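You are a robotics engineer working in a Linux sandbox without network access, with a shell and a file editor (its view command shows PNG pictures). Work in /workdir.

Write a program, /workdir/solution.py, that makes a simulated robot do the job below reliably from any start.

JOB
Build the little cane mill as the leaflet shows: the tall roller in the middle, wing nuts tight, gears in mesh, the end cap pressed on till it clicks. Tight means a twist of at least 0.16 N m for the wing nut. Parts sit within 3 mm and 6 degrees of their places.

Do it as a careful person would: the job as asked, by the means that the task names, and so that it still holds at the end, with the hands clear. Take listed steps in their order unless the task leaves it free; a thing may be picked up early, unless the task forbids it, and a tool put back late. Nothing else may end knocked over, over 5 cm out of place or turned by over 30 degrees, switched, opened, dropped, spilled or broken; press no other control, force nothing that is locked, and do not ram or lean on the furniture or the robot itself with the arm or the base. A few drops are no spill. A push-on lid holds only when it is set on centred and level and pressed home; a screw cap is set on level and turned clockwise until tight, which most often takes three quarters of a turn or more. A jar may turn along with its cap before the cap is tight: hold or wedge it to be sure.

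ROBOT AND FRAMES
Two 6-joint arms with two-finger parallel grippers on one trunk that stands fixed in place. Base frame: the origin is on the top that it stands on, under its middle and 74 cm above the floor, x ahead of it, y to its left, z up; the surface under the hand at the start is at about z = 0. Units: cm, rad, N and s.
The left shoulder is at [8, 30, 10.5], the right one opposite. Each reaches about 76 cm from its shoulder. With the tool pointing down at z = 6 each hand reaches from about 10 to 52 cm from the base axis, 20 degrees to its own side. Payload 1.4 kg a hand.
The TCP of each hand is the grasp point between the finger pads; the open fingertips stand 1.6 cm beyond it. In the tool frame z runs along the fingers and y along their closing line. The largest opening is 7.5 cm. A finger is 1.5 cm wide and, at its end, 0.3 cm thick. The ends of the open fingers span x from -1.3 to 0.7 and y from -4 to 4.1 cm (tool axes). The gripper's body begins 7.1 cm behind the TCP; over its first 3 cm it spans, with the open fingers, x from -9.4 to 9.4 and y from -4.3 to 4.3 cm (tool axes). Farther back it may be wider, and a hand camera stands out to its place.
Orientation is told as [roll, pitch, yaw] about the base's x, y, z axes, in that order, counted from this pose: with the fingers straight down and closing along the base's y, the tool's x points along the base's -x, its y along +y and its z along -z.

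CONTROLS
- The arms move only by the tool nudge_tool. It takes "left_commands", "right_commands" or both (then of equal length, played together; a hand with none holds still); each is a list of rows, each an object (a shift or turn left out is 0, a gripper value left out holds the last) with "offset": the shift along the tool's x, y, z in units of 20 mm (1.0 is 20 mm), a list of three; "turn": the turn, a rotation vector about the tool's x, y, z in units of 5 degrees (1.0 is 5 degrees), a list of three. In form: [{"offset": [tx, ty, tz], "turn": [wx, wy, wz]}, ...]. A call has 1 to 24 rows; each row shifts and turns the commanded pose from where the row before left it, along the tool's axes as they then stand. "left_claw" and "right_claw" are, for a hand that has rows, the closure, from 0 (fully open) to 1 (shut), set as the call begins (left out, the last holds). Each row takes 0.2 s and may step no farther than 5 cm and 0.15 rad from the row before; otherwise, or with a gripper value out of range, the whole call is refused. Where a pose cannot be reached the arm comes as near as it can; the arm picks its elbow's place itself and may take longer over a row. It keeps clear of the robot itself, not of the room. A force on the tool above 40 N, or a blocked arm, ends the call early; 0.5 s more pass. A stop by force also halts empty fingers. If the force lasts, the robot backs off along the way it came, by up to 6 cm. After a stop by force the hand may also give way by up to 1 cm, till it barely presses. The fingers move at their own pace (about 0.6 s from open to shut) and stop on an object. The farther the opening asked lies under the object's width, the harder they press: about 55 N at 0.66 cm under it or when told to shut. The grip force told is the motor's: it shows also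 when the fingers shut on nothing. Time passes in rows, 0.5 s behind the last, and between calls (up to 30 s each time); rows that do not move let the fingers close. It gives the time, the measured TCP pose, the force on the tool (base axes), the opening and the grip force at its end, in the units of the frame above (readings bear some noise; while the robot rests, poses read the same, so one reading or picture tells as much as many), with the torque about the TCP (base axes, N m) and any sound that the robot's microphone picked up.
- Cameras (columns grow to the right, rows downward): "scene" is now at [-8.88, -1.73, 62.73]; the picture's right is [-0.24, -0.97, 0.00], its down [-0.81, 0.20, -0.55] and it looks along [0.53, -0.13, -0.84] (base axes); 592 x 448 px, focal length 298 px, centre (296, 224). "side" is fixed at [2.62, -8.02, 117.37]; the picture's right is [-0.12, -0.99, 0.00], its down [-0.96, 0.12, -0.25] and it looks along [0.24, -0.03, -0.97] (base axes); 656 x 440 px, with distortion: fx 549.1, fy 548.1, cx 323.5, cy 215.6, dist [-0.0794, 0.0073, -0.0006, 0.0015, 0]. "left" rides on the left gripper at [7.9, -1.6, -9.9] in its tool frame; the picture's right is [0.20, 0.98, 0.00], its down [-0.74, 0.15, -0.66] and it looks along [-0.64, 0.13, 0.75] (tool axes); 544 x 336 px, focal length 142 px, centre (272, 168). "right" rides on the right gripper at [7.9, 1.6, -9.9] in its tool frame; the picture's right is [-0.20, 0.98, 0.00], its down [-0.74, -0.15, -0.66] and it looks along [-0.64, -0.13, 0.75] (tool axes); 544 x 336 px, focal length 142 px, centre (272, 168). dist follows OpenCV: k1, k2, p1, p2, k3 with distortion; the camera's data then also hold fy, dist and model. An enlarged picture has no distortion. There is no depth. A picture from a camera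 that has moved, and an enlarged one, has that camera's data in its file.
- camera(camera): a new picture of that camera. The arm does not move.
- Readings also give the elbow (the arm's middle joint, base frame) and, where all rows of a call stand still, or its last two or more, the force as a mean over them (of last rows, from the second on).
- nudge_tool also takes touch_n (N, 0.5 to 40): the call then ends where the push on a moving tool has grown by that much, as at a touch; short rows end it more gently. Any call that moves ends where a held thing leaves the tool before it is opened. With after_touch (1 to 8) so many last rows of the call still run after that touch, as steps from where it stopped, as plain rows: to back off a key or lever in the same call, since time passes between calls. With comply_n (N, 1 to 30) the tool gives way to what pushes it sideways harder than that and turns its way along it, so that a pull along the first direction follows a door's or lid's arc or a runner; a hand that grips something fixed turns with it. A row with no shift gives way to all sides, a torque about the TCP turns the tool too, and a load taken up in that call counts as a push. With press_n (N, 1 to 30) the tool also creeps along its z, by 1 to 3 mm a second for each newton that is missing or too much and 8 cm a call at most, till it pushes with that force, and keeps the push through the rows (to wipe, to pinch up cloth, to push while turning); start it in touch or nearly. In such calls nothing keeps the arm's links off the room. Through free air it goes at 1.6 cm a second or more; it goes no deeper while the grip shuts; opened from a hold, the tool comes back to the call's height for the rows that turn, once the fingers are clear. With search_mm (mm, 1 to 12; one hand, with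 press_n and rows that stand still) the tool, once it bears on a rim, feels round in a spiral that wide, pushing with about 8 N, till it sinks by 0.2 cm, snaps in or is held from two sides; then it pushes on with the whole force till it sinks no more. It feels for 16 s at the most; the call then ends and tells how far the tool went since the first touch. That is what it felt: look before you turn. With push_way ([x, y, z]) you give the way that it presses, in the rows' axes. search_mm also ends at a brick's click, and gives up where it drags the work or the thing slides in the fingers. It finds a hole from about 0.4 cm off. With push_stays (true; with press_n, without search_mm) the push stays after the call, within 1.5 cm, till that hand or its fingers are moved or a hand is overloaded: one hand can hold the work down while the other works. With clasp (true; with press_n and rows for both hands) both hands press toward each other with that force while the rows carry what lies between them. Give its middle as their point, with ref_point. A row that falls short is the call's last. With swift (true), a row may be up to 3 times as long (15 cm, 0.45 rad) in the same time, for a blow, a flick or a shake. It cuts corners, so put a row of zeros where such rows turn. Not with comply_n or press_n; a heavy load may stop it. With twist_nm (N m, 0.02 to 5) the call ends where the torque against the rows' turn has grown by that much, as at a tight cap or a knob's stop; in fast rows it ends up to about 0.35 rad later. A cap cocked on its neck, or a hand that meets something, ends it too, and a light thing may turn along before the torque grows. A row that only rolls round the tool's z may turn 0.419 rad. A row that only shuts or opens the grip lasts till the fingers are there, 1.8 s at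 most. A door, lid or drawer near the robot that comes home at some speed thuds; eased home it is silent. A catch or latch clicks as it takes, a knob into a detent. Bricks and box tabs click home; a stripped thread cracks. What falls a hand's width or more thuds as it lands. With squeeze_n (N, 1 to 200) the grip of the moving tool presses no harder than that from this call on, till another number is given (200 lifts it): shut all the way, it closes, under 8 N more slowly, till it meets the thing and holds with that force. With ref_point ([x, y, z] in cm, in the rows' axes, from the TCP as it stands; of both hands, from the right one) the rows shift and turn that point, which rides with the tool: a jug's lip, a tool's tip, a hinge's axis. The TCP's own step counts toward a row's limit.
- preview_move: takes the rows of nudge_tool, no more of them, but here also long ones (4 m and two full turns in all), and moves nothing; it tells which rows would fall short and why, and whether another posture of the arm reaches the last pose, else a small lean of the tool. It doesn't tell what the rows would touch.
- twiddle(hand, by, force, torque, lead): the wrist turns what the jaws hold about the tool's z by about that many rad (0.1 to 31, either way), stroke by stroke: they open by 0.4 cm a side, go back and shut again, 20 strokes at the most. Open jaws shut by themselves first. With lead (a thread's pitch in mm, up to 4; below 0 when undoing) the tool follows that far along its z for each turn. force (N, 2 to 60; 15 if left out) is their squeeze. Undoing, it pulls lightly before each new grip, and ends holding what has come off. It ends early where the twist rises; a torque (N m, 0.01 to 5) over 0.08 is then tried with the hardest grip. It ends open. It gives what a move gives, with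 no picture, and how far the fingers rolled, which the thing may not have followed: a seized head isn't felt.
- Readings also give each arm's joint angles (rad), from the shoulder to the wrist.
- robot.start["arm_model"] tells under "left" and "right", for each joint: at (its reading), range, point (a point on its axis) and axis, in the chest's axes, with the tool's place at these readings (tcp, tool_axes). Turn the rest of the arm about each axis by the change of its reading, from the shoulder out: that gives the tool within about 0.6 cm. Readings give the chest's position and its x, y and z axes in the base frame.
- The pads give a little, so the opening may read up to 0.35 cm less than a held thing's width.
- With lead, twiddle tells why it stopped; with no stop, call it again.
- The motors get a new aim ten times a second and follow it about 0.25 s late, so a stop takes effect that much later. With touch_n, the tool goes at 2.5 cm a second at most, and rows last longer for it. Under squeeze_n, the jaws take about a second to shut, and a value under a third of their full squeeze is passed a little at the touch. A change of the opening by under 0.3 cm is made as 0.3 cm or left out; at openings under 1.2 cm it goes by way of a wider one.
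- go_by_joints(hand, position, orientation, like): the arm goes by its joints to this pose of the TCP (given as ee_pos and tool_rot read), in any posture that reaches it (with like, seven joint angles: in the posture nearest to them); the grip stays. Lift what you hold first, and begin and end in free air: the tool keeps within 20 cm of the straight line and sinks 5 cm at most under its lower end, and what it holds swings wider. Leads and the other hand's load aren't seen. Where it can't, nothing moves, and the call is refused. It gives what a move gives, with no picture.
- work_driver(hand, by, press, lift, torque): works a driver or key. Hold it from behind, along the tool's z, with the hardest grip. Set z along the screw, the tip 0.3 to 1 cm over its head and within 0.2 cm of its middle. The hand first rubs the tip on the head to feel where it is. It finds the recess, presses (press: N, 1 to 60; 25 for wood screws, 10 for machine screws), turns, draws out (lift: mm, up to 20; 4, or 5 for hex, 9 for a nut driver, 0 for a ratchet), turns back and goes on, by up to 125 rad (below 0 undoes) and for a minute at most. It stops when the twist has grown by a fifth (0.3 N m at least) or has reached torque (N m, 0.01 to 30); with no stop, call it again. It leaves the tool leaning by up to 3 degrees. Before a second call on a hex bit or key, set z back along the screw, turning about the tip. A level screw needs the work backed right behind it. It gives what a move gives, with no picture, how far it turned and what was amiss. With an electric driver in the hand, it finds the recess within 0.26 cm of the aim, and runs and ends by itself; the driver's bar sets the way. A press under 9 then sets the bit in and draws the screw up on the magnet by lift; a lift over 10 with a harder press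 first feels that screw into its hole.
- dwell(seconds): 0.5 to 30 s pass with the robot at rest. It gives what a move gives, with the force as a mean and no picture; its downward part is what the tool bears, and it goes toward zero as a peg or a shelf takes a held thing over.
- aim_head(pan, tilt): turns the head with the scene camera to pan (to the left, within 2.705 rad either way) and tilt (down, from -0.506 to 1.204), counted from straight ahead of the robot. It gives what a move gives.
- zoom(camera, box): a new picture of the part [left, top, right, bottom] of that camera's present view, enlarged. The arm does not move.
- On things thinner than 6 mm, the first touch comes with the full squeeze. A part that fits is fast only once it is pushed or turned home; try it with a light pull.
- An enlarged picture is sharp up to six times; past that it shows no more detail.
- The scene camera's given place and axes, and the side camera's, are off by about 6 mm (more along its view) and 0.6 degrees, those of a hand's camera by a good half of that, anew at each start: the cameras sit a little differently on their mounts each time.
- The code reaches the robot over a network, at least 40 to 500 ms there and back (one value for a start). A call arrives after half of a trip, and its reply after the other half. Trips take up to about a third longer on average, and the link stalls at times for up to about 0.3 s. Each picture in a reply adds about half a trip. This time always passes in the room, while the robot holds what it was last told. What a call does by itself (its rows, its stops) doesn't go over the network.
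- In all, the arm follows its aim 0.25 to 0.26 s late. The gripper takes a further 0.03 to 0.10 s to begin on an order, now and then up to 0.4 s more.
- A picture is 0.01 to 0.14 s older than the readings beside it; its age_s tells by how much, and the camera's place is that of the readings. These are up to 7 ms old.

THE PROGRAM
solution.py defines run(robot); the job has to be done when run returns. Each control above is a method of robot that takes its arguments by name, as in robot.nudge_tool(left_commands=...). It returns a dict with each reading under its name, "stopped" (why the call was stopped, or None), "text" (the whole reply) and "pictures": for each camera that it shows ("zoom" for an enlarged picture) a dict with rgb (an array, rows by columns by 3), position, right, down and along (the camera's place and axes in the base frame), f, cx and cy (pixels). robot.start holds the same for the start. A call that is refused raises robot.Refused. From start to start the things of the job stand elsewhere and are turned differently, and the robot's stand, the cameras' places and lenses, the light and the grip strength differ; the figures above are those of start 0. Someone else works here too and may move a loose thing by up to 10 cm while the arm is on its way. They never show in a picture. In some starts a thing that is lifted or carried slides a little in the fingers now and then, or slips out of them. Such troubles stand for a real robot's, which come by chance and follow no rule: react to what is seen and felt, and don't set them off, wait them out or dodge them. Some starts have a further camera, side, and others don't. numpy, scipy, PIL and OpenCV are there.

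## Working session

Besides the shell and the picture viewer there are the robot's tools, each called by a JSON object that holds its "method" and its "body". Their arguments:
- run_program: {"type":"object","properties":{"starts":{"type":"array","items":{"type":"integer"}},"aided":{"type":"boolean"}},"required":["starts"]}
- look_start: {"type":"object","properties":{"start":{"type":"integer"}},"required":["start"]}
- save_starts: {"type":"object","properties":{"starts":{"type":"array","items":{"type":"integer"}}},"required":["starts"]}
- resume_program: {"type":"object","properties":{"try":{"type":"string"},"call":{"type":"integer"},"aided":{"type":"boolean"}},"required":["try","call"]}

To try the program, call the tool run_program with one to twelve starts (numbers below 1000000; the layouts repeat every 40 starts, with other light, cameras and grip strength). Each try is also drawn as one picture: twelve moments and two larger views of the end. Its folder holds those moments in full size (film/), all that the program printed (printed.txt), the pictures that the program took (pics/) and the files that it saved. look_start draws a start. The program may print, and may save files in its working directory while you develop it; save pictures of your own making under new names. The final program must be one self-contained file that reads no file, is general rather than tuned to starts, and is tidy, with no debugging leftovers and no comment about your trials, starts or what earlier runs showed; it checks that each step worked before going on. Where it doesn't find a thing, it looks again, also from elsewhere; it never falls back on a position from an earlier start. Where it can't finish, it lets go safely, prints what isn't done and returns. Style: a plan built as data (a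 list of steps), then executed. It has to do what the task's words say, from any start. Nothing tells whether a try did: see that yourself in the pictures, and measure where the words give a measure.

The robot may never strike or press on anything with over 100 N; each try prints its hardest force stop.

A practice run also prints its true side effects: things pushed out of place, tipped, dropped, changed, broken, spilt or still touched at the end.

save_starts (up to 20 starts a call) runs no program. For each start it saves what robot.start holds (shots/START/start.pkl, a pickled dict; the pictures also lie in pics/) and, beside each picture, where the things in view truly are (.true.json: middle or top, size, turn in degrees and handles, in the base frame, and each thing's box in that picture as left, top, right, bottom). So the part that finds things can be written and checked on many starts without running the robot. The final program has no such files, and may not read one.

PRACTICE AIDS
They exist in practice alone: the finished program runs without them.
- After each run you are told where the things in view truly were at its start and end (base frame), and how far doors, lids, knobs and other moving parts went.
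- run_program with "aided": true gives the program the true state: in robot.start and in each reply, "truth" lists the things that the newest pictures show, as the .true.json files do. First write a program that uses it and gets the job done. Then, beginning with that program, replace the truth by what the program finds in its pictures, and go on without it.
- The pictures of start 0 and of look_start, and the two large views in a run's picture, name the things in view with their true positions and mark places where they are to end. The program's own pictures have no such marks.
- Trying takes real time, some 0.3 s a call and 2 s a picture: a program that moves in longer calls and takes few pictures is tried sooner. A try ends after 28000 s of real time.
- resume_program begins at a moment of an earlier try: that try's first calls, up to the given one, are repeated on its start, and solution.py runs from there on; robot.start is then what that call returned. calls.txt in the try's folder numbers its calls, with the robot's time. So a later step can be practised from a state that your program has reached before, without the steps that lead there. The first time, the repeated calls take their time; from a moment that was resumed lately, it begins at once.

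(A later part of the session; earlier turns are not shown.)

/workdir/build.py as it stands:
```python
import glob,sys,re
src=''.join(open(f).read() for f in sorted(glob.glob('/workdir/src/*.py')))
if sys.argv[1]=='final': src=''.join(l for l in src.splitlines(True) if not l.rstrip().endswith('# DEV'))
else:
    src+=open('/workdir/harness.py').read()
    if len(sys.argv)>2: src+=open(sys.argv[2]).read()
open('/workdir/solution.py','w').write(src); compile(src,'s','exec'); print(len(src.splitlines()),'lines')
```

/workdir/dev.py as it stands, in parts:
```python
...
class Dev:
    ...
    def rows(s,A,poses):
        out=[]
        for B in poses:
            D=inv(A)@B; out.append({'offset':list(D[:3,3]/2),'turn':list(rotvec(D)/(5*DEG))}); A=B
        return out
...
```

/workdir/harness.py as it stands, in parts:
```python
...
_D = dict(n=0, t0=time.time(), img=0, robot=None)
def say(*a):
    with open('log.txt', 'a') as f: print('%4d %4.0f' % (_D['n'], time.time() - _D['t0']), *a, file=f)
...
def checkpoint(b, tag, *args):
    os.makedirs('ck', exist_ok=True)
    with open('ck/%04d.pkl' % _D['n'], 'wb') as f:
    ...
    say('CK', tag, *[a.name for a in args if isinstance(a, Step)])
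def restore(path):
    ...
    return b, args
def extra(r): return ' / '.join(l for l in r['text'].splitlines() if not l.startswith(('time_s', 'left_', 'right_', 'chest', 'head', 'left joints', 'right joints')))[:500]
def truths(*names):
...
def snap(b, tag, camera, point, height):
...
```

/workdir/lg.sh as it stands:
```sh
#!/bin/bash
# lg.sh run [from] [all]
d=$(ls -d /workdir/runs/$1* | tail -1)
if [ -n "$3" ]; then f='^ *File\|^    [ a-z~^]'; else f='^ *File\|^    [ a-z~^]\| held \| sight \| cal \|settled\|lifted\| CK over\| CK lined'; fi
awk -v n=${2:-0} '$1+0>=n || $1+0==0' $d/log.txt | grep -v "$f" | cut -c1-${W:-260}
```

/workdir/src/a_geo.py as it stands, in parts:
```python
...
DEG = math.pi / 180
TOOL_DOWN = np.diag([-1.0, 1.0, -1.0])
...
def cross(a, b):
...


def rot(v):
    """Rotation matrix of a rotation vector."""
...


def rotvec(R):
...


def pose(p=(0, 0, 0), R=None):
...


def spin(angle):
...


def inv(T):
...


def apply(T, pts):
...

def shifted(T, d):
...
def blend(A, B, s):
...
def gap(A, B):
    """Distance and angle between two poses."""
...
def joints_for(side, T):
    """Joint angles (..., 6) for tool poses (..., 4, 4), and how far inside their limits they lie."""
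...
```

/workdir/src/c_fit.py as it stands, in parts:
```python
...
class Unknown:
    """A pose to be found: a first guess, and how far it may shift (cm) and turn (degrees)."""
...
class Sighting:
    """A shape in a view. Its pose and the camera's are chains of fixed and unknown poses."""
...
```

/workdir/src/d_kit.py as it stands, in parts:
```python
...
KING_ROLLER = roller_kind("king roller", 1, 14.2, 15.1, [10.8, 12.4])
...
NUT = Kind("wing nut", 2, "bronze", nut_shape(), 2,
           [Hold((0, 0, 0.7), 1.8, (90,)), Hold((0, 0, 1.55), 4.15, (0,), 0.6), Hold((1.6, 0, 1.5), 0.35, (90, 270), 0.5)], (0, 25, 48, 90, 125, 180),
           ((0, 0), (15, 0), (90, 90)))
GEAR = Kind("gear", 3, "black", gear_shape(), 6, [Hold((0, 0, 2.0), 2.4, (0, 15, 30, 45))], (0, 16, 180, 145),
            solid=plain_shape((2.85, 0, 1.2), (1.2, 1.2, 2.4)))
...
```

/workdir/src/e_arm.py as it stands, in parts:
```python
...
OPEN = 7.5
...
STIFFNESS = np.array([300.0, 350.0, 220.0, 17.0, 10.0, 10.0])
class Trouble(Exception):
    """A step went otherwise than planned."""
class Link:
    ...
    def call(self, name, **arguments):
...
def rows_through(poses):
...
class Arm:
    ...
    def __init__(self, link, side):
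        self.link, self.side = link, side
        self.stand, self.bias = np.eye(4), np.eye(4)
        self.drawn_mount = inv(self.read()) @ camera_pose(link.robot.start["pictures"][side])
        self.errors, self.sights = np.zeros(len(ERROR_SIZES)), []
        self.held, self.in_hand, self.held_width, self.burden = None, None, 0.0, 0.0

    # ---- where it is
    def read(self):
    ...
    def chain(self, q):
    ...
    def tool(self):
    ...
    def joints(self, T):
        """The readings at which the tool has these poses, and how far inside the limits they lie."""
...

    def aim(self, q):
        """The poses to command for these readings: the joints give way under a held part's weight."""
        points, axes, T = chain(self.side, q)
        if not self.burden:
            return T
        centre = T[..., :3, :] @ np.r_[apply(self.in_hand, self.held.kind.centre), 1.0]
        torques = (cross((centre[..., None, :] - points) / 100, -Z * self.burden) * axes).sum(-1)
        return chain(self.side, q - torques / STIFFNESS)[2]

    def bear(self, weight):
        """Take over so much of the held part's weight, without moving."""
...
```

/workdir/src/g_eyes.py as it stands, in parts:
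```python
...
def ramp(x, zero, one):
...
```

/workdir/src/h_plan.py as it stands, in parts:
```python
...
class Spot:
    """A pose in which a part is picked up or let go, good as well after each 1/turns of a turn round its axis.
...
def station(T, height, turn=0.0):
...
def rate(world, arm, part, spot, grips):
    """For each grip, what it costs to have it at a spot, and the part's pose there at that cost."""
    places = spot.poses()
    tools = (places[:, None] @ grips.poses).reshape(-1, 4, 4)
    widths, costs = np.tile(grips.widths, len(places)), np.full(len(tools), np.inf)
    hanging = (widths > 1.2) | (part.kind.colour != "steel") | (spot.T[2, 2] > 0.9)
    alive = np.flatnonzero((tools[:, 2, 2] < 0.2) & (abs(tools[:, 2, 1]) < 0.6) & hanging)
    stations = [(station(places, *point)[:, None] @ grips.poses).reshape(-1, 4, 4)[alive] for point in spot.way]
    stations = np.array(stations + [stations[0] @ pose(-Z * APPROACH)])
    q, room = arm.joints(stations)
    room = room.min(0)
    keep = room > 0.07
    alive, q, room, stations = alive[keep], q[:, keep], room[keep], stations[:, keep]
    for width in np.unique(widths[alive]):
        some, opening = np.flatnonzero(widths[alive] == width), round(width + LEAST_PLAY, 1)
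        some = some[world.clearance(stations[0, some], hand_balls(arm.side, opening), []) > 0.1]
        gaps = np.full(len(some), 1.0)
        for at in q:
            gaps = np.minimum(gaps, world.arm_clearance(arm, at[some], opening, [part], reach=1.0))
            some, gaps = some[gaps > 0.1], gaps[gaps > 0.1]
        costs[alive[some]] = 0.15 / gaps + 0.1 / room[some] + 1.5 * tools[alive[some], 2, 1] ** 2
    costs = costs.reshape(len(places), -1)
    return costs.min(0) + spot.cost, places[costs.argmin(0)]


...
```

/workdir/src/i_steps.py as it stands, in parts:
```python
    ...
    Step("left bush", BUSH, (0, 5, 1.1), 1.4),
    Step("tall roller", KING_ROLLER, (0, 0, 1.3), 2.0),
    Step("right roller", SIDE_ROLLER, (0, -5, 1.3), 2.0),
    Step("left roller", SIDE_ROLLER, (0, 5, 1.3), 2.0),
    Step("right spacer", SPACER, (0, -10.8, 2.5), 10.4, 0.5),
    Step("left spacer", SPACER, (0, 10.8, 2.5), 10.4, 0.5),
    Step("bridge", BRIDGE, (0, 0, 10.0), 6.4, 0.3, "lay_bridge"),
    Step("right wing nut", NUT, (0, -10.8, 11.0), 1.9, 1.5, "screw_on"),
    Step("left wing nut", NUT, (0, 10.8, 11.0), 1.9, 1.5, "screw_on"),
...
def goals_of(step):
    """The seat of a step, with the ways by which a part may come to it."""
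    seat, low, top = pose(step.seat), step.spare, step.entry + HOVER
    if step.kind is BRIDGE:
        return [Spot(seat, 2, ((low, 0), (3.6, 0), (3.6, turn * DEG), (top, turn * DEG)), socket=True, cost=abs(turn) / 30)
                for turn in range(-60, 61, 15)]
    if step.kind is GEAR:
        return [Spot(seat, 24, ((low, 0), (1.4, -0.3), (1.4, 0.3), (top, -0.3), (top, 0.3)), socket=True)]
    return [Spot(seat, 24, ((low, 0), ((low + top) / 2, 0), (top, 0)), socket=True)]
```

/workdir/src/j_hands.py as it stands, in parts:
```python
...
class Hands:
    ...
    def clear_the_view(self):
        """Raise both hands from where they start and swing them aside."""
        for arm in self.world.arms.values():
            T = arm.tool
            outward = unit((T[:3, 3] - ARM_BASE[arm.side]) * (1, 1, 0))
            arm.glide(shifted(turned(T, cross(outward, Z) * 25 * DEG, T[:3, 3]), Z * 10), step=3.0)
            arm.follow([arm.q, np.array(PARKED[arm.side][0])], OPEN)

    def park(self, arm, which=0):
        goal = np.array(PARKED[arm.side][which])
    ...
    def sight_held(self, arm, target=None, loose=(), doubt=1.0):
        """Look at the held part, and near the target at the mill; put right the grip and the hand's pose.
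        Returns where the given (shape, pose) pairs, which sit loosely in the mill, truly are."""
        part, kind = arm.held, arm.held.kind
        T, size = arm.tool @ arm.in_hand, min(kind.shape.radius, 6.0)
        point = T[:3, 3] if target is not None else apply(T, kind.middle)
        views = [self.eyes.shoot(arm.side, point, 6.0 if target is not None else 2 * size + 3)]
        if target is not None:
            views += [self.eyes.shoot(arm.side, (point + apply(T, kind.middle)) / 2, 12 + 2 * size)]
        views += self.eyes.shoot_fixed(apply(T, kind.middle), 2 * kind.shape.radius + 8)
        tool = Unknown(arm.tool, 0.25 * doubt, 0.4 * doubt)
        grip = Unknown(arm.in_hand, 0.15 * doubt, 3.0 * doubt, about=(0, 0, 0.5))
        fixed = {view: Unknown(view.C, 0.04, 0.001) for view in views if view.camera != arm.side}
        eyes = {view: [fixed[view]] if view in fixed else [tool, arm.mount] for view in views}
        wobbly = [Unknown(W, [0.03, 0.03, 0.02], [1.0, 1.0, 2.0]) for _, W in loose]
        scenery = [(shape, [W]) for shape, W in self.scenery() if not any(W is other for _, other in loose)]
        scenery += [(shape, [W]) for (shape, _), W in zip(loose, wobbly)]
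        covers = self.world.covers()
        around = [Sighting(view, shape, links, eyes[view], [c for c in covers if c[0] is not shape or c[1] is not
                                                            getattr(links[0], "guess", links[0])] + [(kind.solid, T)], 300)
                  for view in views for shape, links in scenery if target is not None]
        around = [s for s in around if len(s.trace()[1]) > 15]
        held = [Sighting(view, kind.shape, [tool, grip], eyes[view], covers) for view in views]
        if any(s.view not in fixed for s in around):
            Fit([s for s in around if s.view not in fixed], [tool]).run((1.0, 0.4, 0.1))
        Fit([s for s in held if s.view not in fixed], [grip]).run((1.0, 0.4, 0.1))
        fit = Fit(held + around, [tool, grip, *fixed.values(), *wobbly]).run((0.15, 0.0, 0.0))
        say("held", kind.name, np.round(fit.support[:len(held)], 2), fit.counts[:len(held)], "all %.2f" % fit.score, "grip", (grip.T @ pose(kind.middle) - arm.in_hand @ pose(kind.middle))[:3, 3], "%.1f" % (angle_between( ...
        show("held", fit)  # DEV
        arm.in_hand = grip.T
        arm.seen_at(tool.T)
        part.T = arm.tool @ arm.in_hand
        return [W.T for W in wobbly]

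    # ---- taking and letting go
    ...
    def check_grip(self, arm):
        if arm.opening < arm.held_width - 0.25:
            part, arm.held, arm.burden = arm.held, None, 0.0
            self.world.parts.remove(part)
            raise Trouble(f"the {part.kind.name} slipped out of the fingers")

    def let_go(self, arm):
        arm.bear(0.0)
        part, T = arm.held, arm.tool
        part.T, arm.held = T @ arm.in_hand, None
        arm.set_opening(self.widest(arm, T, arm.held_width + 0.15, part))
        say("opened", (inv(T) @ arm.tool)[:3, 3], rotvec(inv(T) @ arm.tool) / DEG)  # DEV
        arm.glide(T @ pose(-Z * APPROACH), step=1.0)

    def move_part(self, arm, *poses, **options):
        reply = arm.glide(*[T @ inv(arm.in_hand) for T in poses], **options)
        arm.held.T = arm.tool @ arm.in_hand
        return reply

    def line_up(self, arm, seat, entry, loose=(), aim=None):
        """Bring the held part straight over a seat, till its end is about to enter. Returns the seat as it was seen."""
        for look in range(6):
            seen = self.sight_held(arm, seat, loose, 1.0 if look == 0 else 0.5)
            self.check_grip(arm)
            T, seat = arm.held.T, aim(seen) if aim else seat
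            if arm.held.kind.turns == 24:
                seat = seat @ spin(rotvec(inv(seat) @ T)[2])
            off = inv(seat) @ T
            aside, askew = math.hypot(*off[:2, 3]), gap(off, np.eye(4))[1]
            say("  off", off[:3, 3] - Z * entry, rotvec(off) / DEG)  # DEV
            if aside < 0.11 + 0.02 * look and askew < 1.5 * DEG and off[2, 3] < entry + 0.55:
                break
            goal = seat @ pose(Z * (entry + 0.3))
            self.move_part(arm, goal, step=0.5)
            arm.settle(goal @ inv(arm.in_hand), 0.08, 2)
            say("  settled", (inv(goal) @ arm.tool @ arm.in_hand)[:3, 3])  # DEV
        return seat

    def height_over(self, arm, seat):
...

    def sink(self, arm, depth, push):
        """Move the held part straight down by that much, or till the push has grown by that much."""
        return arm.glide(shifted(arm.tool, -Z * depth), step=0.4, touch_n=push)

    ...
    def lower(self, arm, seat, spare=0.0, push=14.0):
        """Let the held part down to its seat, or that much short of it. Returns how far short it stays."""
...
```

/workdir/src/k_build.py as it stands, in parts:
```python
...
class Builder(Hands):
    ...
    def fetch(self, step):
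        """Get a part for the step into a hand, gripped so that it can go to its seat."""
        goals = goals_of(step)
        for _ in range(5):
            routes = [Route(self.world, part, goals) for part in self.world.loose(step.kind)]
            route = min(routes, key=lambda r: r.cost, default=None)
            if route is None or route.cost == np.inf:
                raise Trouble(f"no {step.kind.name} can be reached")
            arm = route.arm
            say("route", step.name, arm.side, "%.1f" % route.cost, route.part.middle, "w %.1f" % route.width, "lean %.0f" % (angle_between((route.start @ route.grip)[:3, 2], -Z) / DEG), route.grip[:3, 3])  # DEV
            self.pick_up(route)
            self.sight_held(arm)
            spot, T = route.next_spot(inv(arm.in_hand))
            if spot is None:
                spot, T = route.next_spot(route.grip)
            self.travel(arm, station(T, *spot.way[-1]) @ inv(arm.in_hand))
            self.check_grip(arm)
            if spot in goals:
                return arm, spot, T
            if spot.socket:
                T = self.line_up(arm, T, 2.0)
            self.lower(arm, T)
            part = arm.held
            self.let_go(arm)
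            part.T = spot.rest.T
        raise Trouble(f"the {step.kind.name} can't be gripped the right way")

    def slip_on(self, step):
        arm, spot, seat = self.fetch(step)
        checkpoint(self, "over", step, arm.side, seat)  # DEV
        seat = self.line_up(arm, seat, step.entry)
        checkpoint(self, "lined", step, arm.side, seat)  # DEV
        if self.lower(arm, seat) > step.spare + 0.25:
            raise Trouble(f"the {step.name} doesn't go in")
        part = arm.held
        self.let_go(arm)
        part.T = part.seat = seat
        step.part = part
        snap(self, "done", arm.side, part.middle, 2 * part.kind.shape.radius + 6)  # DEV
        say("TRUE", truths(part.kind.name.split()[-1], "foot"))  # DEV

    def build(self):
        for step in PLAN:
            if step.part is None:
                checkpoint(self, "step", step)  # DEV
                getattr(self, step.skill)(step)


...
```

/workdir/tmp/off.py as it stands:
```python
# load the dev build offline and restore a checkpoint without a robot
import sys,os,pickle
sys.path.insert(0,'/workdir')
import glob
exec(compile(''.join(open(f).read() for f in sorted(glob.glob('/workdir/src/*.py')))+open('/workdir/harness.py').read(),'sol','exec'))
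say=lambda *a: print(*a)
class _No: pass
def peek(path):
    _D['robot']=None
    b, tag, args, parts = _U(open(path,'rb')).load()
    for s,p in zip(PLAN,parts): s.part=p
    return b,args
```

```bash
cd /workdir && python - <<'EOF'
p='/workdir/src/e_arm.py'; s=open(p).read()
a=s.index("    def aim(self, q):"); 
s=s[:a]+'''    def aim(self, q, force=0.0):
        """The poses to command for these readings. The joints give way under the held part's weight,
        and under the force with which it is to press down."""
        points, axes, T = chain(self.side, q)
        if not self.held:
            return T
        centre = T[..., :3, :] @ np.r_[apply(self.in_hand, self.held.kind.centre), 1.0]
        torques = (cross((centre[..., None, :] - points) / 100, Z * (force - self.held.kind.weight)) * axes).sum(-1)
        return chain(self.side, q - torques / STIFFNESS)[2]

    def send(self, rows, opening=None, **options):
        """Play rows; returns the last reply. Ends at the first call that is stopped."""
        if opening is not None:
            options[self.side + "_claw"] = float(np.clip(1 - opening / OPEN, 0, 1))
        for first in range(0, len(rows), 24):
            reply = self.link.call("nudge_tool", **{self.side + "_commands": rows[first:first + 24]}, **options)
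            if reply["stopped"]:
                break
        return reply

    def play(self, poses, opening=None, **options):
        """Command these poses, going on from the last one commanded."""
        rows, self.sent = rows_through([self.sent, *poses]), poses[-1]
        reply = self.send(rows, opening, **options)
        if reply["stopped"]:
            self.sent = self.aim(self.q)
        return reply

    def follow(self, path, opening=None, pace=1.0):
        """Go along a path of joint readings, slower near its ends and corners."""
        self.sent, poses = self.aim(path[0]), []
        for a, b in zip(path, path[1:]):
            T = chain(self.side, np.linspace(a, b, 41))[2]
            turn = Rotation.from_matrix(T[:-1, :3, :3].transpose(0, 2, 1) @ T[1:, :3, :3]).magnitude()
            effort = np.maximum(np.linalg.norm(np.diff(T[:, :3, 3], axis=0), axis=1) / 4.2, turn / 0.14)
            done = np.r_[0, np.cumsum(effort / pace + 1e-9)]
            count = math.ceil(done[-1] + 1.0)
            speed = np.minimum(np.minimum(np.arange(count) + 1, np.arange(count, 0, -1)) / 2, 1)
            shares = np.interp(np.cumsum(speed) / speed.sum() * done[-1], done, np.linspace(0, 1, 41))
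            poses += list(self.aim(a + np.outer(shares, b - a)))
        reply = self.play(poses, opening)
        if reply["stopped"] or gap(self.read(), chain(self.side, path[-1])[2])[0] > 2.5:
            raise Trouble(f"the {self.side} arm fell short of its way ({reply['stopped']})")

    def reach(self, *targets, force=0.0, step=1.5, **options):
        """Command straight lines through true poses. What the hand touches holds it back like a spring."""
        poses, A, pushed = [], self.tool, self.sent
        for B in targets:
            far, turn = np.maximum(gap(A, B), gap(pushed, self.aim(self.joints(B)[0], force)))
            shares = np.linspace(0, 1, max(1, math.ceil(max(far / step, turn / 0.11))) + 1)[1:]
            line = self.aim(self.joints(np.array([blend(A, B, s) for s in shares]))[0], force)
            lag = pushed @ inv(self.aim(self.joints(A)[0], force))
            poses += [blend(lag @ T, T, s) for T, s in zip(line, shares)]
            A, pushed = B, poses[-1]
        return self.play(poses, **options)

    def glide(self, *targets, **options):
        """Go through true poses in free air, making up for what the hand is off by now."""
        self.sent = self.aim(self.q)
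        return self.reach(*targets, **options)

    def settle(self, T, within=0.06, tries=3):
        """Correct the pose till the readings agree with T."""
        for _ in range(tries):
            far, turn = gap(self.tool, T)
            if far < within and turn < 5 * within * DEG + 0.2 * DEG:
                return
            self.glide(T)

    def set_opening(self, opening, **options):
        return self.send([{}], opening, **options)
'''
s=s.replace("""        self.held, self.in_hand, self.held_width, self.burden = None, None, 0.0, 0.0
""","""        self.held, self.in_hand, self.held_width, self.sent = None, None, 0.0, self.read()
""")
open(p,'w').write(s)

p='/workdir/src/d_kit.py'; s=open(p).read()
s=s.replace("2.31","2.34")
open(p,'w').write(s)

p='/workdir/src/h_plan.py'; s=open(p).read()
s=s.replace("""        costs[alive[some]] = 0.15 / gaps + 0.1 / room[some] + 1.5 * tools[alive[some], 2, 1] ** 2
""","""        up = tools[alive[some], 2]
        costs[alive[some]] = 0.15 / gaps + 0.1 / room[some] + 1.5 * up[:, 1] ** 2 + (0.5 + 2.5 * spot.socket) * (1 + up[:, 2])
""")
open(p,'w').write(s)

p='/workdir/src/j_hands.py'; s=open(p).read()
s=s.replace("""        T = arm.tool
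        arm.bear(part.kind.weight)
        for height in (1.0, 3.2):
            reply = arm.glide(shifted(T, Z * height), step=0.8)
            say("lifted", reply[arm.side + "_ft_force"], "%.2f" % arm.opening, arm.tool[:3, 3] - T[:3, 3], (arm.q - arm.joints(shifted(T, Z * height))[0]) / DEG)  # DEV
""","""        T, arm.sent = arm.tool, arm.read()
        reply = arm.reach(T, shifted(T, Z * 1.0), shifted(T, Z * 3.2), step=0.7)
        say("lifted", reply[arm.side + "_ft_force"], "%.2f" % arm.opening, arm.tool[:3, 3] - T[:3, 3], (arm.q - arm.joints(shifted(T, Z * 3.2))[0]) / DEG)  # DEV
""")
s=s.replace("part, arm.held, arm.burden = arm.held, None, 0.0","part, arm.held = arm.held, None")
s=s.replace("""        arm.bear(0.0)
        part, T = arm.held, arm.tool
        part.T, arm.held = T @ arm.in_hand, None
""","""        part, T = arm.held, arm.tool
        part.T, arm.held = T @ arm.in_hand, None
        arm.reach(T, step=0.6)
""")
a=s.index("    def sink(self")
s=s[:a]+'''    def lower(self, arm, seat, entry=0.0, most=12.0, twist=0.0):
        """Let the held part down till it bears on something with the most force allowed, or lightly on its seat.
        Returns how far short of the seat it stays."""
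        height, force, arm.sent = self.height_over(arm, seat), 0.0, arm.aim(arm.q)
        for _ in range(40):
            stride = 0.15 if force else max(height - entry + 0.35, 0.6) if height > entry - 0.3 else 1.1
            goal = shifted(seat, Z * max(height - stride, -0.1))
            turns = (1, -1, 0) if force and twist and height > 0.3 else (0,)
            reply = arm.reach(*[goal @ spin(k * twist) @ inv(arm.in_hand) for k in turns], force=force, step=0.4)
            asked, before, height = height - goal[2, 3] + seat[2, 3], height, self.height_over(arm, seat)
            say("   down %.0f" % force, arm.held.T[:3, 3] - seat[:3, 3], rotvec(arm.held.T @ inv(seat)) / DEG, reply[arm.side + "_ft_force"], extra(reply))  # DEV
            if height < -0.2 or height < 0.25 and force >= 3 or force >= most and before - height < 0.1:
                break
            if height < 0.15 or before - height < max(0.55 * asked, 0.1):
                force += 3.0
            elif before - height > 0.3:
                force = 0.0
        return height

    def put_in(self, arm, seat, entry, **how):
        """Line the held part up and lower it into its seat; where it catches, lift it and try a little aside."""
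        for attempt in range(7):
            aside = 0.17 * (attempt > 1) * rot(Z * attempt * 2.4) @ X
            seen = self.line_up(arm, seat, entry, aside)
            checkpoint(self, "lined", arm.side, seen, entry)  # DEV
            if self.lower(arm, shifted(seen, aside), entry, **how) < 0.3:
                return seen
            arm.reach(shifted(arm.tool, Z * (entry + 0.8 - self.height_over(arm, seat))), step=0.5)
        raise Trouble(f"the {arm.held.kind.name} doesn't go in")
'''
s=s.replace("def line_up(self, arm, seat, entry, loose=(), aim=None):","def line_up(self, arm, seat, entry, aside=0.0, loose=(), aim=None):")
s=s.replace("""            off = inv(seat) @ T
            aside, askew = math.hypot(*off[:2, 3]), gap(off, np.eye(4))[1]
""","""            off = inv(shifted(seat, aside)) @ T
            miss, askew = math.hypot(*off[:2, 3]), gap(off, np.eye(4))[1]
""").replace("if aside < 0.11 +","if miss < 0.11 +").replace("goal = seat @ pose(Z * (entry + 0.3))","goal = shifted(seat, aside + Z * (entry + 0.3))")
open(p,'w').write(s)

p='/workdir/src/k_build.py'; s=open(p).read()
s=s.replace("""            if spot.socket:
                T = self.line_up(arm, T, 2.0)
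            self.lower(arm, T)
""","""            if spot.socket:
                self.put_in(arm, T, 2.0)
            else:
                self.lower(arm, T, most=3.0)
""")
s=s.replace("""        seat = self.line_up(arm, seat, step.entry)
        checkpoint(self, "lined", step, arm.side, seat)  # DEV
        if self.lower(arm, seat) > step.spare + 0.25:
            raise Trouble(f"the {step.name} doesn't go in")
""","""        seat = self.put_in(arm, seat, step.entry)
""")
open(p,'w').write(s)
p='/workdir/src/i_steps.py'; s=open(p).read()
s=s.replace(", 1.3), 2.0)",", 1.4), 2.0)").replace("10.4, 0.5)","10.4)")
open(p,'w').write(s)
EOF
cat > exp/x.py <<'EOF'
def experiment(robot):
    b, args = restore('/workdir/runs/016_start20/ck/0186.pkl')
    for p in b.world.parts:
        if p.seat is not None: p.T[2, 3] = 1.1
    b.build()
EOF
python build.py dev exp/x.py
```

```text
2181 lines
```

{"method": "resume_program", "body": {"try": "016_start20", "call": 186, "aided": true}}

```text
start 20: the program ran to its end; ended at 442 s after 199 calls; force stops 0; side effects: none; picture: runs/022_start20/film.png
truly, at the start (base frame, cm): bronze bush middle [32.7, 28.1, 2.4], turned -125.0 degrees; side roller middle [49.1, 31.4, 7.1], turned -27.0 degrees; iron gear middle [46.1, -37.2, 2.4], turned -40.0 degrees; bronze bush middle [22.7, 15.7, 2.4], turned 103.0 degrees; king roller middle [46.5, 8.0, 8.9], turned -90.0 degrees; iron gear middle [49.1, -50.8, 2.4], turned 175.0 degrees; bronze bush middle [22.8, 24.3, 2.4], turned -6.0 degrees; side roller middle [46.5, 17.0, 7.2], turned -90.0 degrees; iron gear middle [33.9, -55.4, 2.4], turned -62.0 degrees; spacer tube middle [27.0, 16.0, 5.0], turned -90.0 degrees; spacer tube middle [27.0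, 8.0, 5.0], turned -90.0 degrees; bridge plate middle [47.5, -12.0, 2.5], turned -90.0 degrees; mill crank middle [32.9, -37.8, 4.7], turned 100.0 degrees; wing nut middle [17.1, -27.1, 1.1], turned -118.0 degrees; wing nut middle [25.2, -57.4, 1.1], turned 36.0 degrees; end cap middle [17.3, -47.3, 0.8], turned 128.0 degrees
truly, at the end (base frame, cm): bronze bush middle [32.5, -12.0, 3.5], turned 175.0 degrees; side roller middle [32.4, -17.0, 8.5], turned -57.0 degrees; iron gear middle [46.1, -37.2, 2.4], turned -40.0 degrees; bronze bush middle [32.5, -17.0, 3.5], turned 87.0 degrees; king roller middle [32.5, -12.0, 10.2], turned -120.0 degrees; iron gear middle [49.1, -50.8, 2.4], turned 175.0 degrees; bronze bush middle [32.5, -7.0, 3.5], turned -81.0 degrees; side roller middle [32.6, -7.0, 8.5], turned -120.0 degrees; iron gear middle [33.9, -55.4, 2.4], turned -62.0 degrees; spacer tube middle [32.4, -1.2, 7.6], turned -120.0 degrees; spacer tube middle [32.6, -22.8, 7.6], turned -132.0 degrees; bridge plate middle [47.5, -12.0, 2.5], turned -90.0 degrees; mill crank middle [32.9, -37.8, 4.7], turned 100.0 degrees; wing nut middle [17.1, -27.1, 1.1], turned -118.0 degrees; wing nut middle [25.2, -57.4, 1.1], turned 36.0 degrees; end cap middle [17.3, -47.3, 0.8], turned 128.0 degrees
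```

```bash
cd /workdir && W=170 ./lg.sh 022
```

```text
 186    0 CK step tall roller
 186    2 route tall roller left 1.5 [14.   19.98  7.66] w 1.1 lean 30 [ 0.    0.44 10.78]
 193   10 at grip None [-0.03  0.03 -0.  ] open 2.94/2.90 [4.0, -1.9, 1.3]
 194   12 gripped 1.14 of 1.10 51.6 [-2.6, 2.2, 0.0]
 204   28   off [-0.13  0.04  0.86] [ 0.07 -0.08 -0.  ]
 211   35   off [-0.02 -0.02  0.37] [-0.03  0.12  0.  ]
 212   39    down 0 [-0.08 -0.04  1.54] [ 0.06  0.18 -0.11] [2.7, -4.8, -2.4] 
 213   46    down 0 [-0.01  0.01  0.28] [-0.01  0.08 -0.09] [3.1, -5.3, -2.6] 
 214   51    down 0 [-0.04  0.01 -0.06] [-0.16 -0.01 -0.15] [2.5, -4.2, 0.5] 
 215   56    down 3 [-0.    0.08 -0.18] [-0.11  0.01  0.03] [-4.6, 5.3, -3.4] 
 217   61 opened [0.25 0.08 0.15] [ 0.16  0.28 -0.07]
 220   63 TRUE [('side roller', [49.1, 31.4, 7.1], -27.0, 0), ('king roller', [32.5, -12.0, 10.2], -120.0, 0), ('side roller', [46.5, 17.0, 7.2], -90.0, 0)]
 220   63 CK step right roller
 220   66 route right roller left 2.0 [16.58 43.37  5.94] w 1.1 lean 40 [ 0.    0.63 10.98]
 230   76 at grip None [-0.06  0.02 -0.  ] open 2.84/2.90 [0.8, 0.2, 1.2]
 231   79 gripped 1.10 of 1.10 52.9 [0.9, 0.4, -0.5]
 242   99   off [0.04 0.54 0.9 ] [ 1.53 -1.08  0.  ]
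 249  106   off [-0.08  0.01  0.24] [-0.   -0.35 -0.  ]
 250  109    down 0 [ 0.05 -0.01  1.66] [-0.13  0.21  0.15] [-2.3, 5.1, -7.1] 
 251  112    down 0 [-0.02  0.03  0.65] [-0.05  0.32 -0.09] [1.3, -4.5, -2.4] 
 252  115    down 0 [ 0.   -0.08  0.01] [-0.27  0.23 -0.2 ] [3.4, -8.7, -0.7] 
 253  121    down 3 [-0.14  0.04 -0.15] [-0.01  0.44 -0.43] [-1.8, 2.5, -1.9] 
 255  127 opened [ 0.13 -0.    0.01] [0.64 0.35 0.12]
 258  129 TRUE [('side roller', [32.4, -17.0, 8.5], -57.0, 0), ('king roller', [32.5, -12.0, 10.2], -120.0, 0), ('side roller', [46.5, 17.0, 7.2], -90.0, 0)]
 258  129 CK step left roller
 258  130 route left roller left 1.4 [14.   28.98  6.01] w 1.1 lean 30 [ 0.    0.44 10.58]
 269  141 at grip None [ 0.11 -0.    0.08] open 2.91/2.90 [-0.1, 0.0, 1.3]
 270  144 gripped 1.10 of 1.10 52.4 [0.3, -0.7, -0.2]
 280  161   off [-0.32  0.03  0.96] [-0.38  0.18 -0.  ]
 285  166   off [-0.01  0.03  0.27] [-0.05 -0.09 -0.  ]
 286  170    down 0 [ 0.09 -0.02  1.65] [0.14 0.19 0.07] [-4.4, 4.3, -6.7] 
 287  175    down 0 [ 0.08 -0.03  0.62] [0.14 0.19 0.07] [-0.3, -1.4, -2.9] 
 288  178    down 0 [ 0.09 -0.03  0.03] [0.07 0.1  0.12] [3.0, -4.4, 1.9] 
 289  183    down 3 [ 0.   -0.   -0.07] [ 0.14  0.19 -0.05] [0.6, -0.8, 0.5] 
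 291  188 opened [0.03 0.09 0.04] [-0.15  0.52 -0.13]
 294  191 TRUE [('side roller', [32.4, -17.0, 8.5], -57.0, 0), ('king roller', [32.5, -12.0, 10.2], -120.0, 0), ('side roller', [32.6, -7.0, 8.5], -120.0, 0)]
 294  191 CK step right spacer
 294  192 route right spacer right 1.2 [-5.51 19.99  3.73] w 1.8 lean 30 [0.   0.44 6.18]
 307  211 at grip None [0.01 0.   0.04] open 3.59/3.60 [-2.4, -3.8, -1.3]
 308  214 gripped 1.67 of 1.80 52.1 [0.9, -1.3, -0.6]
 318  234   off [0.04 0.08 1.1 ] [0.02 0.02 0.  ]
 324  240   off [ 0.04 -0.04  0.27] [0.05 0.01 0.  ]
 325  242    down 0 [ 0.06  0.   10.1 ] [-0.13  0.06 -0.06] [0.8, 0.8, 0.3] 
 326  244    down 0 [-0.03  0.01  9.52] [-0.13  0.06 -0.  ] [1.5, -0.7, 0.4] 
 327  245    down 0 [0.03 0.02 8.47] [-0.03  0.1   0.06] [1.9, 0.3, 1.7] 
 328  247    down 0 [0.   0.03 7.41] [-0.1   0.01  0.11] [0.9, 1.1, 0.8] 
 329  249    down 0 [-0.   -0.02  6.28] [-0.1   0.01  0.06] [1.9, 0.1, -0.1] 
 330  252    down 0 [0.02 0.04 5.18] [-0.15  0.12  0.11] [0.8, -0.1, -0.3] 
 331  255    down 0 [-0.05  0.07  4.05] [-0.21  0.09  0.09] [2.4, -0.8, -0.4] 
 332  259    down 0 [0.01 0.02 3.04] [-0.22 -0.03 -0.06] [1.2, 0.5, -0.7] 
 333  263    down 0 [ 0.02 -0.02  1.87] [-0.2  -0.03  0.06] [0.6, 0.5, 1.5] 
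 334  267    down 0 [ 0.04 -0.02  0.76] [-0.25 -0.04  0.03] [0.6, -0.1, -0.8] 
 335  271    down 0 [ 0.03 -0.11  0.04] [-0.28  0.07 -0.09] [-0.4, 0.6, 7.0] 
 336  276    down 3 [-0.02 -0.07 -0.01] [-0.05  0.15 -0.11] [-3.9, -0.6, 7.7] 
 338  282 opened [-0.22  0.02  0.09] [-0.14 -0.38  0.21]
 341  284 TRUE [('spacer tube', [27.0, 16.0, 5.0], -90.0, 0), ('spacer tube', [32.6, -22.8, 7.6], -132.0, 0)]
 341  284 CK step left spacer
 341  285 route left spacer left 1.2 [-5.52 27.98  3.74] w 1.8 lean 30 [0.   0.44 6.18]
 351  299 at grip None [0.09 0.01 0.03] open 3.60/3.60 [1.1, -1.0, 0.6]
 352  302 gripped 1.68 of 1.80 52.1 [0.2, -1.0, 1.0]
 362  319   off [-0.19  0.12  0.8 ] [-0.16 -0.12  0.  ]
 369  326   off [-0.03 -0.09  0.35] [-0.15  0.04 -0.  ]
 370  328    down 0 [-0.07 -0.01  9.88] [0.17 0.1  0.07] [2.0, -2.1, 1.2] 
 371  330    down 0 [-0.05 -0.    8.72] [0.1  0.17 0.12] [2.0, -2.6, 0.7] 
 372  333    down 0 [-0.15 -0.01  7.5 ] [ 0.37  0.32 -0.04] [-3.2, 3.9, -3.6] 
 373  338    down 0 [-0.1   0.05  6.26] [0.41 0.51 0.14] [1.0, -2.1, 0.0] 
 374  343    down 0 [-0.09  0.09  5.05] [0.37 0.7  0.11] [0.3, -1.7, 1.2] 
 375  350    down 0 [-0.16  0.07  3.8 ] [0.37 0.69 0.06] [1.3, -2.8, 0.3] 
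 376  356    down 0 [-0.18  0.08  2.65] [ 0.33  0.73 -0.09] [0.8, -1.3, -0.1] 
 377  361    down 0 [-0.19  0.07  1.46] [ 0.34  0.73 -0.09] [0.8, -1.0, 1.1] 
 378  366    down 0 [-0.21  0.05  0.32] [ 0.26  0.64 -0.09] [0.0, -0.7, 0.0] 
 379  369    down 0 [-0.21  0.09 -0.03] [ 0.26  0.64 -0.09] [-1.8, 1.2, 4.9] 
 380  374    down 3 [-0.26  0.07 -0.13] [ 0.34  0.57 -0.15] [-4.2, 4.1, 7.0] 
 382  380 opened [-0.12 -0.03  0.03] [0.06 0.12 0.09]
 385  383 TRUE [('spacer tube', [32.4, -1.2, 7.6], -120.0, 0), ('spacer tube', [32.6, -22.8, 7.6], -132.0, 0)]
 385  383 CK step bridge
 385  383 Traceback (most recent call last):
AttributeError: 'Builder' object has no attribute 'lay_bridge'

 385  383 END
```

```bash
cd /workdir && python - <<'EOF'
p='/workdir/src/j_hands.py'; s=open(p).read()
s=s.replace('''        """Look at the held part, and near the target at the mill; put right the grip and the hand's pose.
        Returns where the given (shape, pose) pairs, which sit loosely in the mill, truly are."""''',
'''        """Look at the held part, and near the target at the mill. Puts right the grip, the hand's pose
        and the poses of the given parts, which sit loosely in the mill."""''')
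s=s.replace("""        wobbly = [Unknown(W, [0.03, 0.03, 0.02], [1.0, 1.0, 2.0]) for _, W in loose]
        scenery = [(shape, [W]) for shape, W in self.scenery() if not any(W is other for _, other in loose)]
        scenery += [(shape, [W]) for (shape, _), W in zip(loose, wobbly)]
        covers = self.world.covers()
        around = [Sighting(view, shape, links, eyes[view], [c for c in covers if c[0] is not shape or c[1] is not
                                                            getattr(links[0], "guess", links[0])] + [(kind.solid, T)], 300)
                  for view in views for shape, links in scenery if target is not None]
""","""        wobbly = [Unknown(p.seat, 0.02, [0.7, 0.7, 2.0]) for p in loose]
        scenery = [(shape, W, W) for shape, W in self.scenery(loose)] + [(p.kind.shape, p.T, W) for p, W in zip(loose, wobbly)]
        covers = self.world.covers()
        around = [Sighting(view, shape, [link], eyes[view], [c for c in covers if c[1] is not W] + [(kind.solid, T)], 300)
                  for view in views for shape, W, link in scenery if target is not None]
""")
s=s.replace("""        return [W.T for W in wobbly]
""","""        for p, W in zip(loose, wobbly):
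            p.T = W.T
""")
s=s.replace("""    def move_part(self, arm, *poses, **options):
        reply = arm.glide(*[T @ inv(arm.in_hand) for T in poses], **options)
        arm.held.T = arm.tool @ arm.in_hand
        return reply
""","""    def move_part(self, arm, T):
        A = arm.tool @ arm.in_hand
        shares = np.linspace(0, 1, 2 + int(gap(A, T)[1] / 0.1))[1:]
        arm.glide(*[blend(A, T, s) @ inv(arm.in_hand) for s in shares], step=0.6)
        arm.settle(T @ inv(arm.in_hand), 0.08, 2)
        arm.held.T = arm.tool @ arm.in_hand
""")
s=s.replace("""            seen = self.sight_held(arm, seat, loose, 1.0 if look == 0 else 0.5)
            self.check_grip(arm)
            T, seat = arm.held.T, aim(seen) if aim else seat
""","""            self.sight_held(arm, seat, loose, 1.0 if look == 0 else 0.5)
            self.check_grip(arm)
            T, seat = arm.held.T, aim() if aim else seat
""")
s=s.replace("""            self.move_part(arm, goal, step=0.5)
            arm.settle(goal @ inv(arm.in_hand), 0.08, 2)
""","""            self.move_part(arm, goal)
""")
s=s.replace("askew < 1.5 * DEG and","askew < min(1.5 * DEG, (0.1 + 0.02 * look) / math.hypot(*arm.held.kind.shape.half[:2])) and")
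s=s.replace("def lower(self, arm, seat, entry=0.0, most=12.0, twist=0.0):","def lower(self, arm, seat, entry=0.0, most=12.0, twist=0.0, firm=3.0):")
s=s.replace("height < 0.25 and force >= 3 or","height < 0.25 and force >= firm or")
s=s.replace("def put_in(self, arm, seat, entry, **how):","def put_in(self, arm, seat, entry, loose=(), aim=None, **how):")
s=s.replace("self.line_up(arm, seat, entry, aside)","self.line_up(arm, seat, entry, aside, loose, aim)")
open(p,'w').write(s)

p='/workdir/src/k_build.py'; s=open(p).read()
a=s.index("    def slip_on("); b=s.index("    def build(")
s=s[:a]+'''    def leave(self, arm, step, seat):
        part = arm.held
        self.let_go(arm)
        part.T = part.seat = seat
        step.part = part
        snap(self, "done", arm.side, part.middle, 2 * part.kind.shape.radius + 6)  # DEV
        say("TRUE", truths(part.kind.name.split()[-1], "foot"))  # DEV

    def slip_on(self, step):
        arm, spot, seat = self.fetch(step)
        checkpoint(self, "over", step, arm.side, seat)  # DEV
        self.leave(arm, step, self.put_in(arm, seat, step.entry))

    def lay_bridge(self, step):
        """Thread the bridge on the tall shaft, then on the other shafts and the studs."""
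        arm, spot, seat = self.fetch(step)
        checkpoint(self, "over", step, arm.side, seat, spot)  # DEV
        rollers = [p for p in self.world.parts if p.kind.colour == "steel"]
        king = next(p for p in rollers if p.kind is KING_ROLLER)
        halfway = station(seat, *spot.way[-2])

        def on_king():
            return shifted(halfway, (apply(king.T, (0, 0, 14)) - king.seat[:3, 3]) * (1, 1, 0))

        self.put_in(arm, halfway, step.entry - spot.way[-2][0], rollers, on_king, firm=0.0)
        self.leave(arm, step, self.put_in(arm, seat, 3.1, rollers, twist=0.8 * DEG))

'''+s[b:]
open(p,'w').write(s)
p='/workdir/src/i_steps.py'; s=open(p).read()
s=s.replace('(0, 0, 10.0), 6.4, 0.3,','(0, 0, 10.05), 6.45, 0.0,').replace("3.6","3.7")
open(p,'w').write(s)
EOF
cat > exp/x.py <<'EOF'
def experiment(robot):
    b, args = restore('/workdir/runs/022_start20/ck/0385.pkl')
    b.build()
EOF
python build.py dev exp/x.py
```

```text
2195 lines
```

{"method": "resume_program", "body": {"try": "022_start20", "call": 385, "aided": true}}

```text
start 20: the program ran to its end; ended at 494 s after 53 calls; force stops 0; side effects: none; picture: runs/023_start20/film.png
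truly, at the start (base frame, cm): bronze bush middle [32.7, 28.1, 2.4], turned -125.0 degrees; side roller middle [49.1, 31.4, 7.1], turned -27.0 degrees; iron gear middle [46.1, -37.2, 2.4], turned -40.0 degrees; bronze bush middle [22.7, 15.7, 2.4], turned 103.0 degrees; king roller middle [46.5, 8.0, 8.9], turned -90.0 degrees; iron gear middle [49.1, -50.8, 2.4], turned 175.0 degrees; bronze bush middle [22.8, 24.3, 2.4], turned -6.0 degrees; side roller middle [46.5, 17.0, 7.2], turned -90.0 degrees; iron gear middle [33.9, -55.4, 2.4], turned -62.0 degrees; spacer tube middle [27.0, 16.0, 5.0], turned -90.0 degrees; spacer tube middle [27.0, 8.0, 5.0], turned -90.0 degrees; bridge plate middle [47.5, -12.0, 2.5], turned -90.0 degrees; mill crank middle [32.9, -37.8, 4.7], turned 100.0 degrees; wing nut middle [17.1, -27.1, 1.1], turned -118.0 degrees; wing nut middle [25.2, -57.4, 1.1], turned 36.0 degrees; end cap middle [17.3, -47.3, 0.8], turned 128.0 degrees
truly, at the end (base frame, cm): bronze bush middle [32.5, -12.0, 3.5], turned 175.0 degrees; side roller middle [32.4, -17.0, 8.5], turned -57.0 degrees; iron gear middle [46.1, -37.2, 2.4], turned -40.0 degrees; bronze bush middle [32.5, -17.0, 3.5], turned 87.0 degrees; king roller middle [32.5, -12.0, 10.2], turned -120.0 degrees; iron gear middle [49.1, -50.8, 2.4], turned 175.0 degrees; bronze bush middle [32.5, -7.0, 3.5], turned -81.0 degrees; side roller middle [32.6, -7.0, 8.5], turned -120.0 degrees; iron gear middle [33.9, -55.4, 2.4], turned -62.0 degrees; spacer tube middle [32.4, -1.2, 7.6], turned -120.0 degrees; spacer tube middle [32.6, -22.8, 7.6], turned -132.0 degrees; bridge plate middle [32.5, -11.9, 11.8], turned -90.0 degrees; mill crank middle [32.9, -37.8, 4.7], turned 100.0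 degrees; wing nut middle [17.1, -27.1, 1.1], turned -118.0 degrees; wing nut middle [25.2, -57.4, 1.1], turned 36.0 degrees; end cap middle [17.3, -47.3, 0.8], turned 128.0 degrees
```

```bash
cd /workdir && W=200 ./lg.sh 023 0 all
```

```text
 385    0 CK step bridge
 385    1 route bridge right 2.5 [14.98 -0.01  1.33] w 4.6 lean 30 [0.   1.65 1.39]
 392   15 sight bridge [0.75 0.83 0.81] [378, 450, 450] part [-0.01  0.    0.02] tool [-0.01  0.13  0.06]
 396   18 at grip None [-0.01  0.01 -0.05] open 6.36/6.40 [-2.3, -1.2, 0.4]
 397   26 gripped 4.57 of 4.60 52.3 [-3.0, -1.9, 1.4]
 398   30 lifted [-0.9, -0.5, -4.3] 4.57 [0.04 0.1  3.17] [ 0.11 -0.19  0.39 -0.57 -0.01 -0.06]
 401   32 held bridge [0.7  0.79 0.79] [325, 450, 370] all 0.76 grip [-0.08  0.    0.09] 0.2 tool [ 0.04 -0.16 -0.11] 0.3 sd [0.06 0.05 0.08]
 402   38 CK over bridge
 406   41 held bridge [0.58 0.67 0.76 0.68] [202, 355, 450, 375] all 0.62 grip [-0.01 -0.01  0.03] 0.6 tool [-0.03 -0.    0.01] 0.4 sd [0.02 0.02 0.03]
 406   42   off [-0.11 -0.06  1.13] [ 0.23  1.15 -0.06]
 409   46   settled [-0.05 -0.06 -0.01]
 413   49 held bridge [0.58 0.67 0.72 0.68] [200, 355, 450, 376] all 0.62 grip [-0.01 -0.    0.01] 0.2 tool [-0.    0.03  0.12] 0.1 sd [0.02 0.02 0.03]
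 413   49   off [-0.03 -0.11  0.41] [-0.13  0.2   0.2 ]
 413   49 CK lined
 414   52    down 0 [ 0.03 -0.01  2.44] [ 0.16 -0.18  0.31] [1.0, 1.5, -1.2] 
 415   53    down 0 [ 0.04 -0.08  1.39] [ 0.04 -0.15  0.23] [2.4, 1.4, -1.1] 
 416   55    down 0 [ 0.05 -0.06  0.4 ] [ 0.1  -0.19  0.26] [2.4, 0.4, 0.1] 
 417   56    down 0 [ 0.05 -0.08 -0.01] [ 0.1  -0.19  0.26] [-1.5, -1.0, -4.9] 
 421   59 held bridge [0.59 0.64 0.74 0.7 ] [167, 322, 450, 379] all 0.61 grip [-0.   -0.    0.01] 0.0 tool [-0.03  0.08 -0.01] 0.2 sd [0.02 0.02 0.02]
 421   60   off [ 0.05 -0.01  0.57] [-0.03  0.29  0.42]
 423   63   settled [ 0.03 -0.02 -0.06]
 427   66 held bridge [0.59 0.64 0.74 0.72] [164, 319, 448, 379] all 0.62 grip [ 0.  0. -0.] 0.0 tool [ 0.   -0.02  0.  ] 0.1 sd [0.02 0.02 0.02]
 427   66   off [0.02 0.   0.25] [ 0.09 -0.42 -0.33]
 427   66 CK lined
 428   69    down 0 [0.05 0.01 2.8 ] [ 0.08  0.1  -0.2 ] [3.0, 0.4, -1.5] 
 429   72    down 0 [ 0.01 -0.04  2.2 ] [ 0.08  0.1  -0.2 ] [2.2, 0.5, -2.7] 
 430   75    down 0 [0.01 0.01 1.18] [ 0.19  0.12 -0.15] [1.7, 0.0, -1.1] 
 431   79    down 0 [-0.09  0.03  0.21] [ 0.3   0.23 -0.04] [1.1, -0.3, -2.3] 
 432   82    down 0 [-0.02  0.04  0.1 ] [ 0.29  0.22 -0.15] [-0.1, 0.5, 0.0] 
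 433   87    down 3 [-0.1   0.02  0.04] [ 0.25  0.12 -0.04] [-4.1, -0.7, -0.2] 
 435   96 opened [0.14 0.08 0.04] [ 0.07 -0.13  0.06]
 438   99 TRUE [('bridge plate', [32.5, -11.9, 11.8], -90.0, 0)]
 438   99 CK step right wing nut
 438   99 Traceback (most recent call last):
AttributeError: 'Builder' object has no attribute 'screw_on'

 438   99 END
```

```bash
cd /workdir && export OMP_NUM_THREADS=1 OPENBLAS_NUM_THREADS=1
cat > tmp/r1.py <<'EOF'
exec(open('/workdir/tmp/off.py').read())
H=np.arange(-200,201,5)
for side,(x,y) in [('right',(32.5,-22.8)),('right',(32.5,-11.2)),('right',(32.5,-1.2)),('left',(32.5,-1.2)),('left',(32.5,3.8)),('left',(32.5,8.8)),('right',(27.5,-1.2))]:
  print(side,x,y)
  for z in (14.1,12.3):
    out=[]
    for lean in (-40,-30,-20,-10,0,10,20,30,40,50,60):
        R=rot(Y*-lean*DEG)@TOOL_DOWN
        G=pose(np.array([0,0,.6])-R@(0,0,1.25),R)
        T=np.array([pose((x,y,z))@spin(h*DEG)@G for h in H]); q,room=joints_for(side,T)
        ok=room>0.03; lab,n=ndimage.label(ok)
        out.append('%d:'%lean+'+'.join('%d'%(5*((lab==i+1).sum()-1)) for i in range(n)))
    print('  ',z,' '.join(out))
EOF
python tmp/r1.py
```

```text
right 32.5 -22.8
   14.1 -40:40+40 -30:40+40 -20:40+40 -10:45+50 0:240 10:200 20:180 30:170 40:160 50:150 60:140
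   12.3 -40:50+50 -30:50+50 -20:55+55 -10:75+80 0:240 10:230 20:200 30:180 40:170 50:150 60:140
right 32.5 -11.2
   14.1 -40:10+35+35 -30:5+35+35 -20:5+40+35 -10:0+40+35 0:60+60 10:185 20:170 30:160 40:160 50:150 60:140
   12.3 -40:10+40+40 -30:5+40+40 -20:5+45+45 -10:0+55+55 0:240 10:230 20:190 30:180 40:170 50:160 60:150
right 32.5 -1.2
   14.1 -40:15+25+25 -30:15+25+25 -20:15+25+25 -10:10+15+15 0: 10:105 20:145 30:155 40:155 50:145 60:145
   12.3 -40:15+30+30 -30:15+30+30 -20:15+35+35 -10:10+30+30 0:5+25+25 10:165 20:165 30:165 40:155 50:155 60:145
left 32.5 -1.2
   14.1 -40:25+25+20 -30:20+25+15 -20:20+20+15 -10:10+15+10 0: 10:50 20:135 30:145 40:150 50:150 60:145
   12.3 -40:30+30+20 -30:25+30+15 -20:25+25+15 -10:20+25+10 0:0+0+0 10:130 20:155 30:160 40:160 50:150 60:150
left 32.5 3.8
   14.1 -40:30+30+15 -30:30+30+15 -20:25+25+10 -10:25+25+10 0: 10:140 20:155 30:160 40:150 50:150 60:145
   12.3 -40:35+35+15 -30:35+35+15 -20:35+35+10 -10:40+40+10 0:50+50+5 10:190 20:175 30:170 40:160 50:160 60:150
left 32.5 8.8
   14.1 -40:35+35+10 -30:35+30+10 -20:30+35+5 -10:35+30+5 0:40+35+0 10:175 20:165 30:160 40:155 50:150 60:145
   12.3 -40:35+40+10 -30:40+40+10 -20:40+45+5 -10:50+50+5 0:240+0 10:225 20:190 30:175 40:165 50:155 60:150
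right 27.5 -1.2
   14.1 -40:25+35+30 -30:25+30+35 -20:20+30+30 -10:15+25+25 0:15+10+15 10:155 20:160 30:160 40:155 50:150 60:145
   12.3 -40:25+40+35 -30:25+35+40 -20:20+40+40 -10:15+40+40 0:15+70+75 10:205 20:180 30:170 40:165 50:155 60:150
```

```bash
cd /workdir && python - <<'EOF'
p='/workdir/src/i_steps.py'; s=open(p).read()
s=s.replace("""    if step.kind is GEAR:""","""    if step.kind is NUT:
        return [Spot(seat, 24, tuple((height, turn * DEG) for height in (0.0, top) for turn in (0, -60, 60)), socket=True)]
    if step.kind is GEAR:""")
s=s.replace("11.0), 1.9, 1.5,","11.05), 1.85, 1.5,")
open(p,'w').write(s)
EOF
cat > exp/x.py <<'EOF'
def experiment(robot):
    b, (step,) = restore('/workdir/runs/023_start20/ck/0438.pkl')
    arm, spot, seat = b.fetch(step); side = arm.side
    seat = station(seat, 0, spot.way[-1][1])
    seat = b.line_up(arm, seat, step.entry)
    checkpoint(b, 'nut', arm.side, seat)
    snap(b, 's', side, (0, -10.8, 12.5), 5); snap(b, 's', 'scene', (0, -10.8, 12.5), 5)
    say(b.lower(arm, seat, step.entry, most=3.0))
    checkpoint(b, 'nut2', arm.side, seat)
    snap(b, 's', side, (0, -10.8, 12.5), 5); snap(b, 's', 'scene', (0, -10.8, 12.5), 5)
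    say(_D['truth'])
EOF
python build.py dev exp/x.py
```

```text
2205 lines
```

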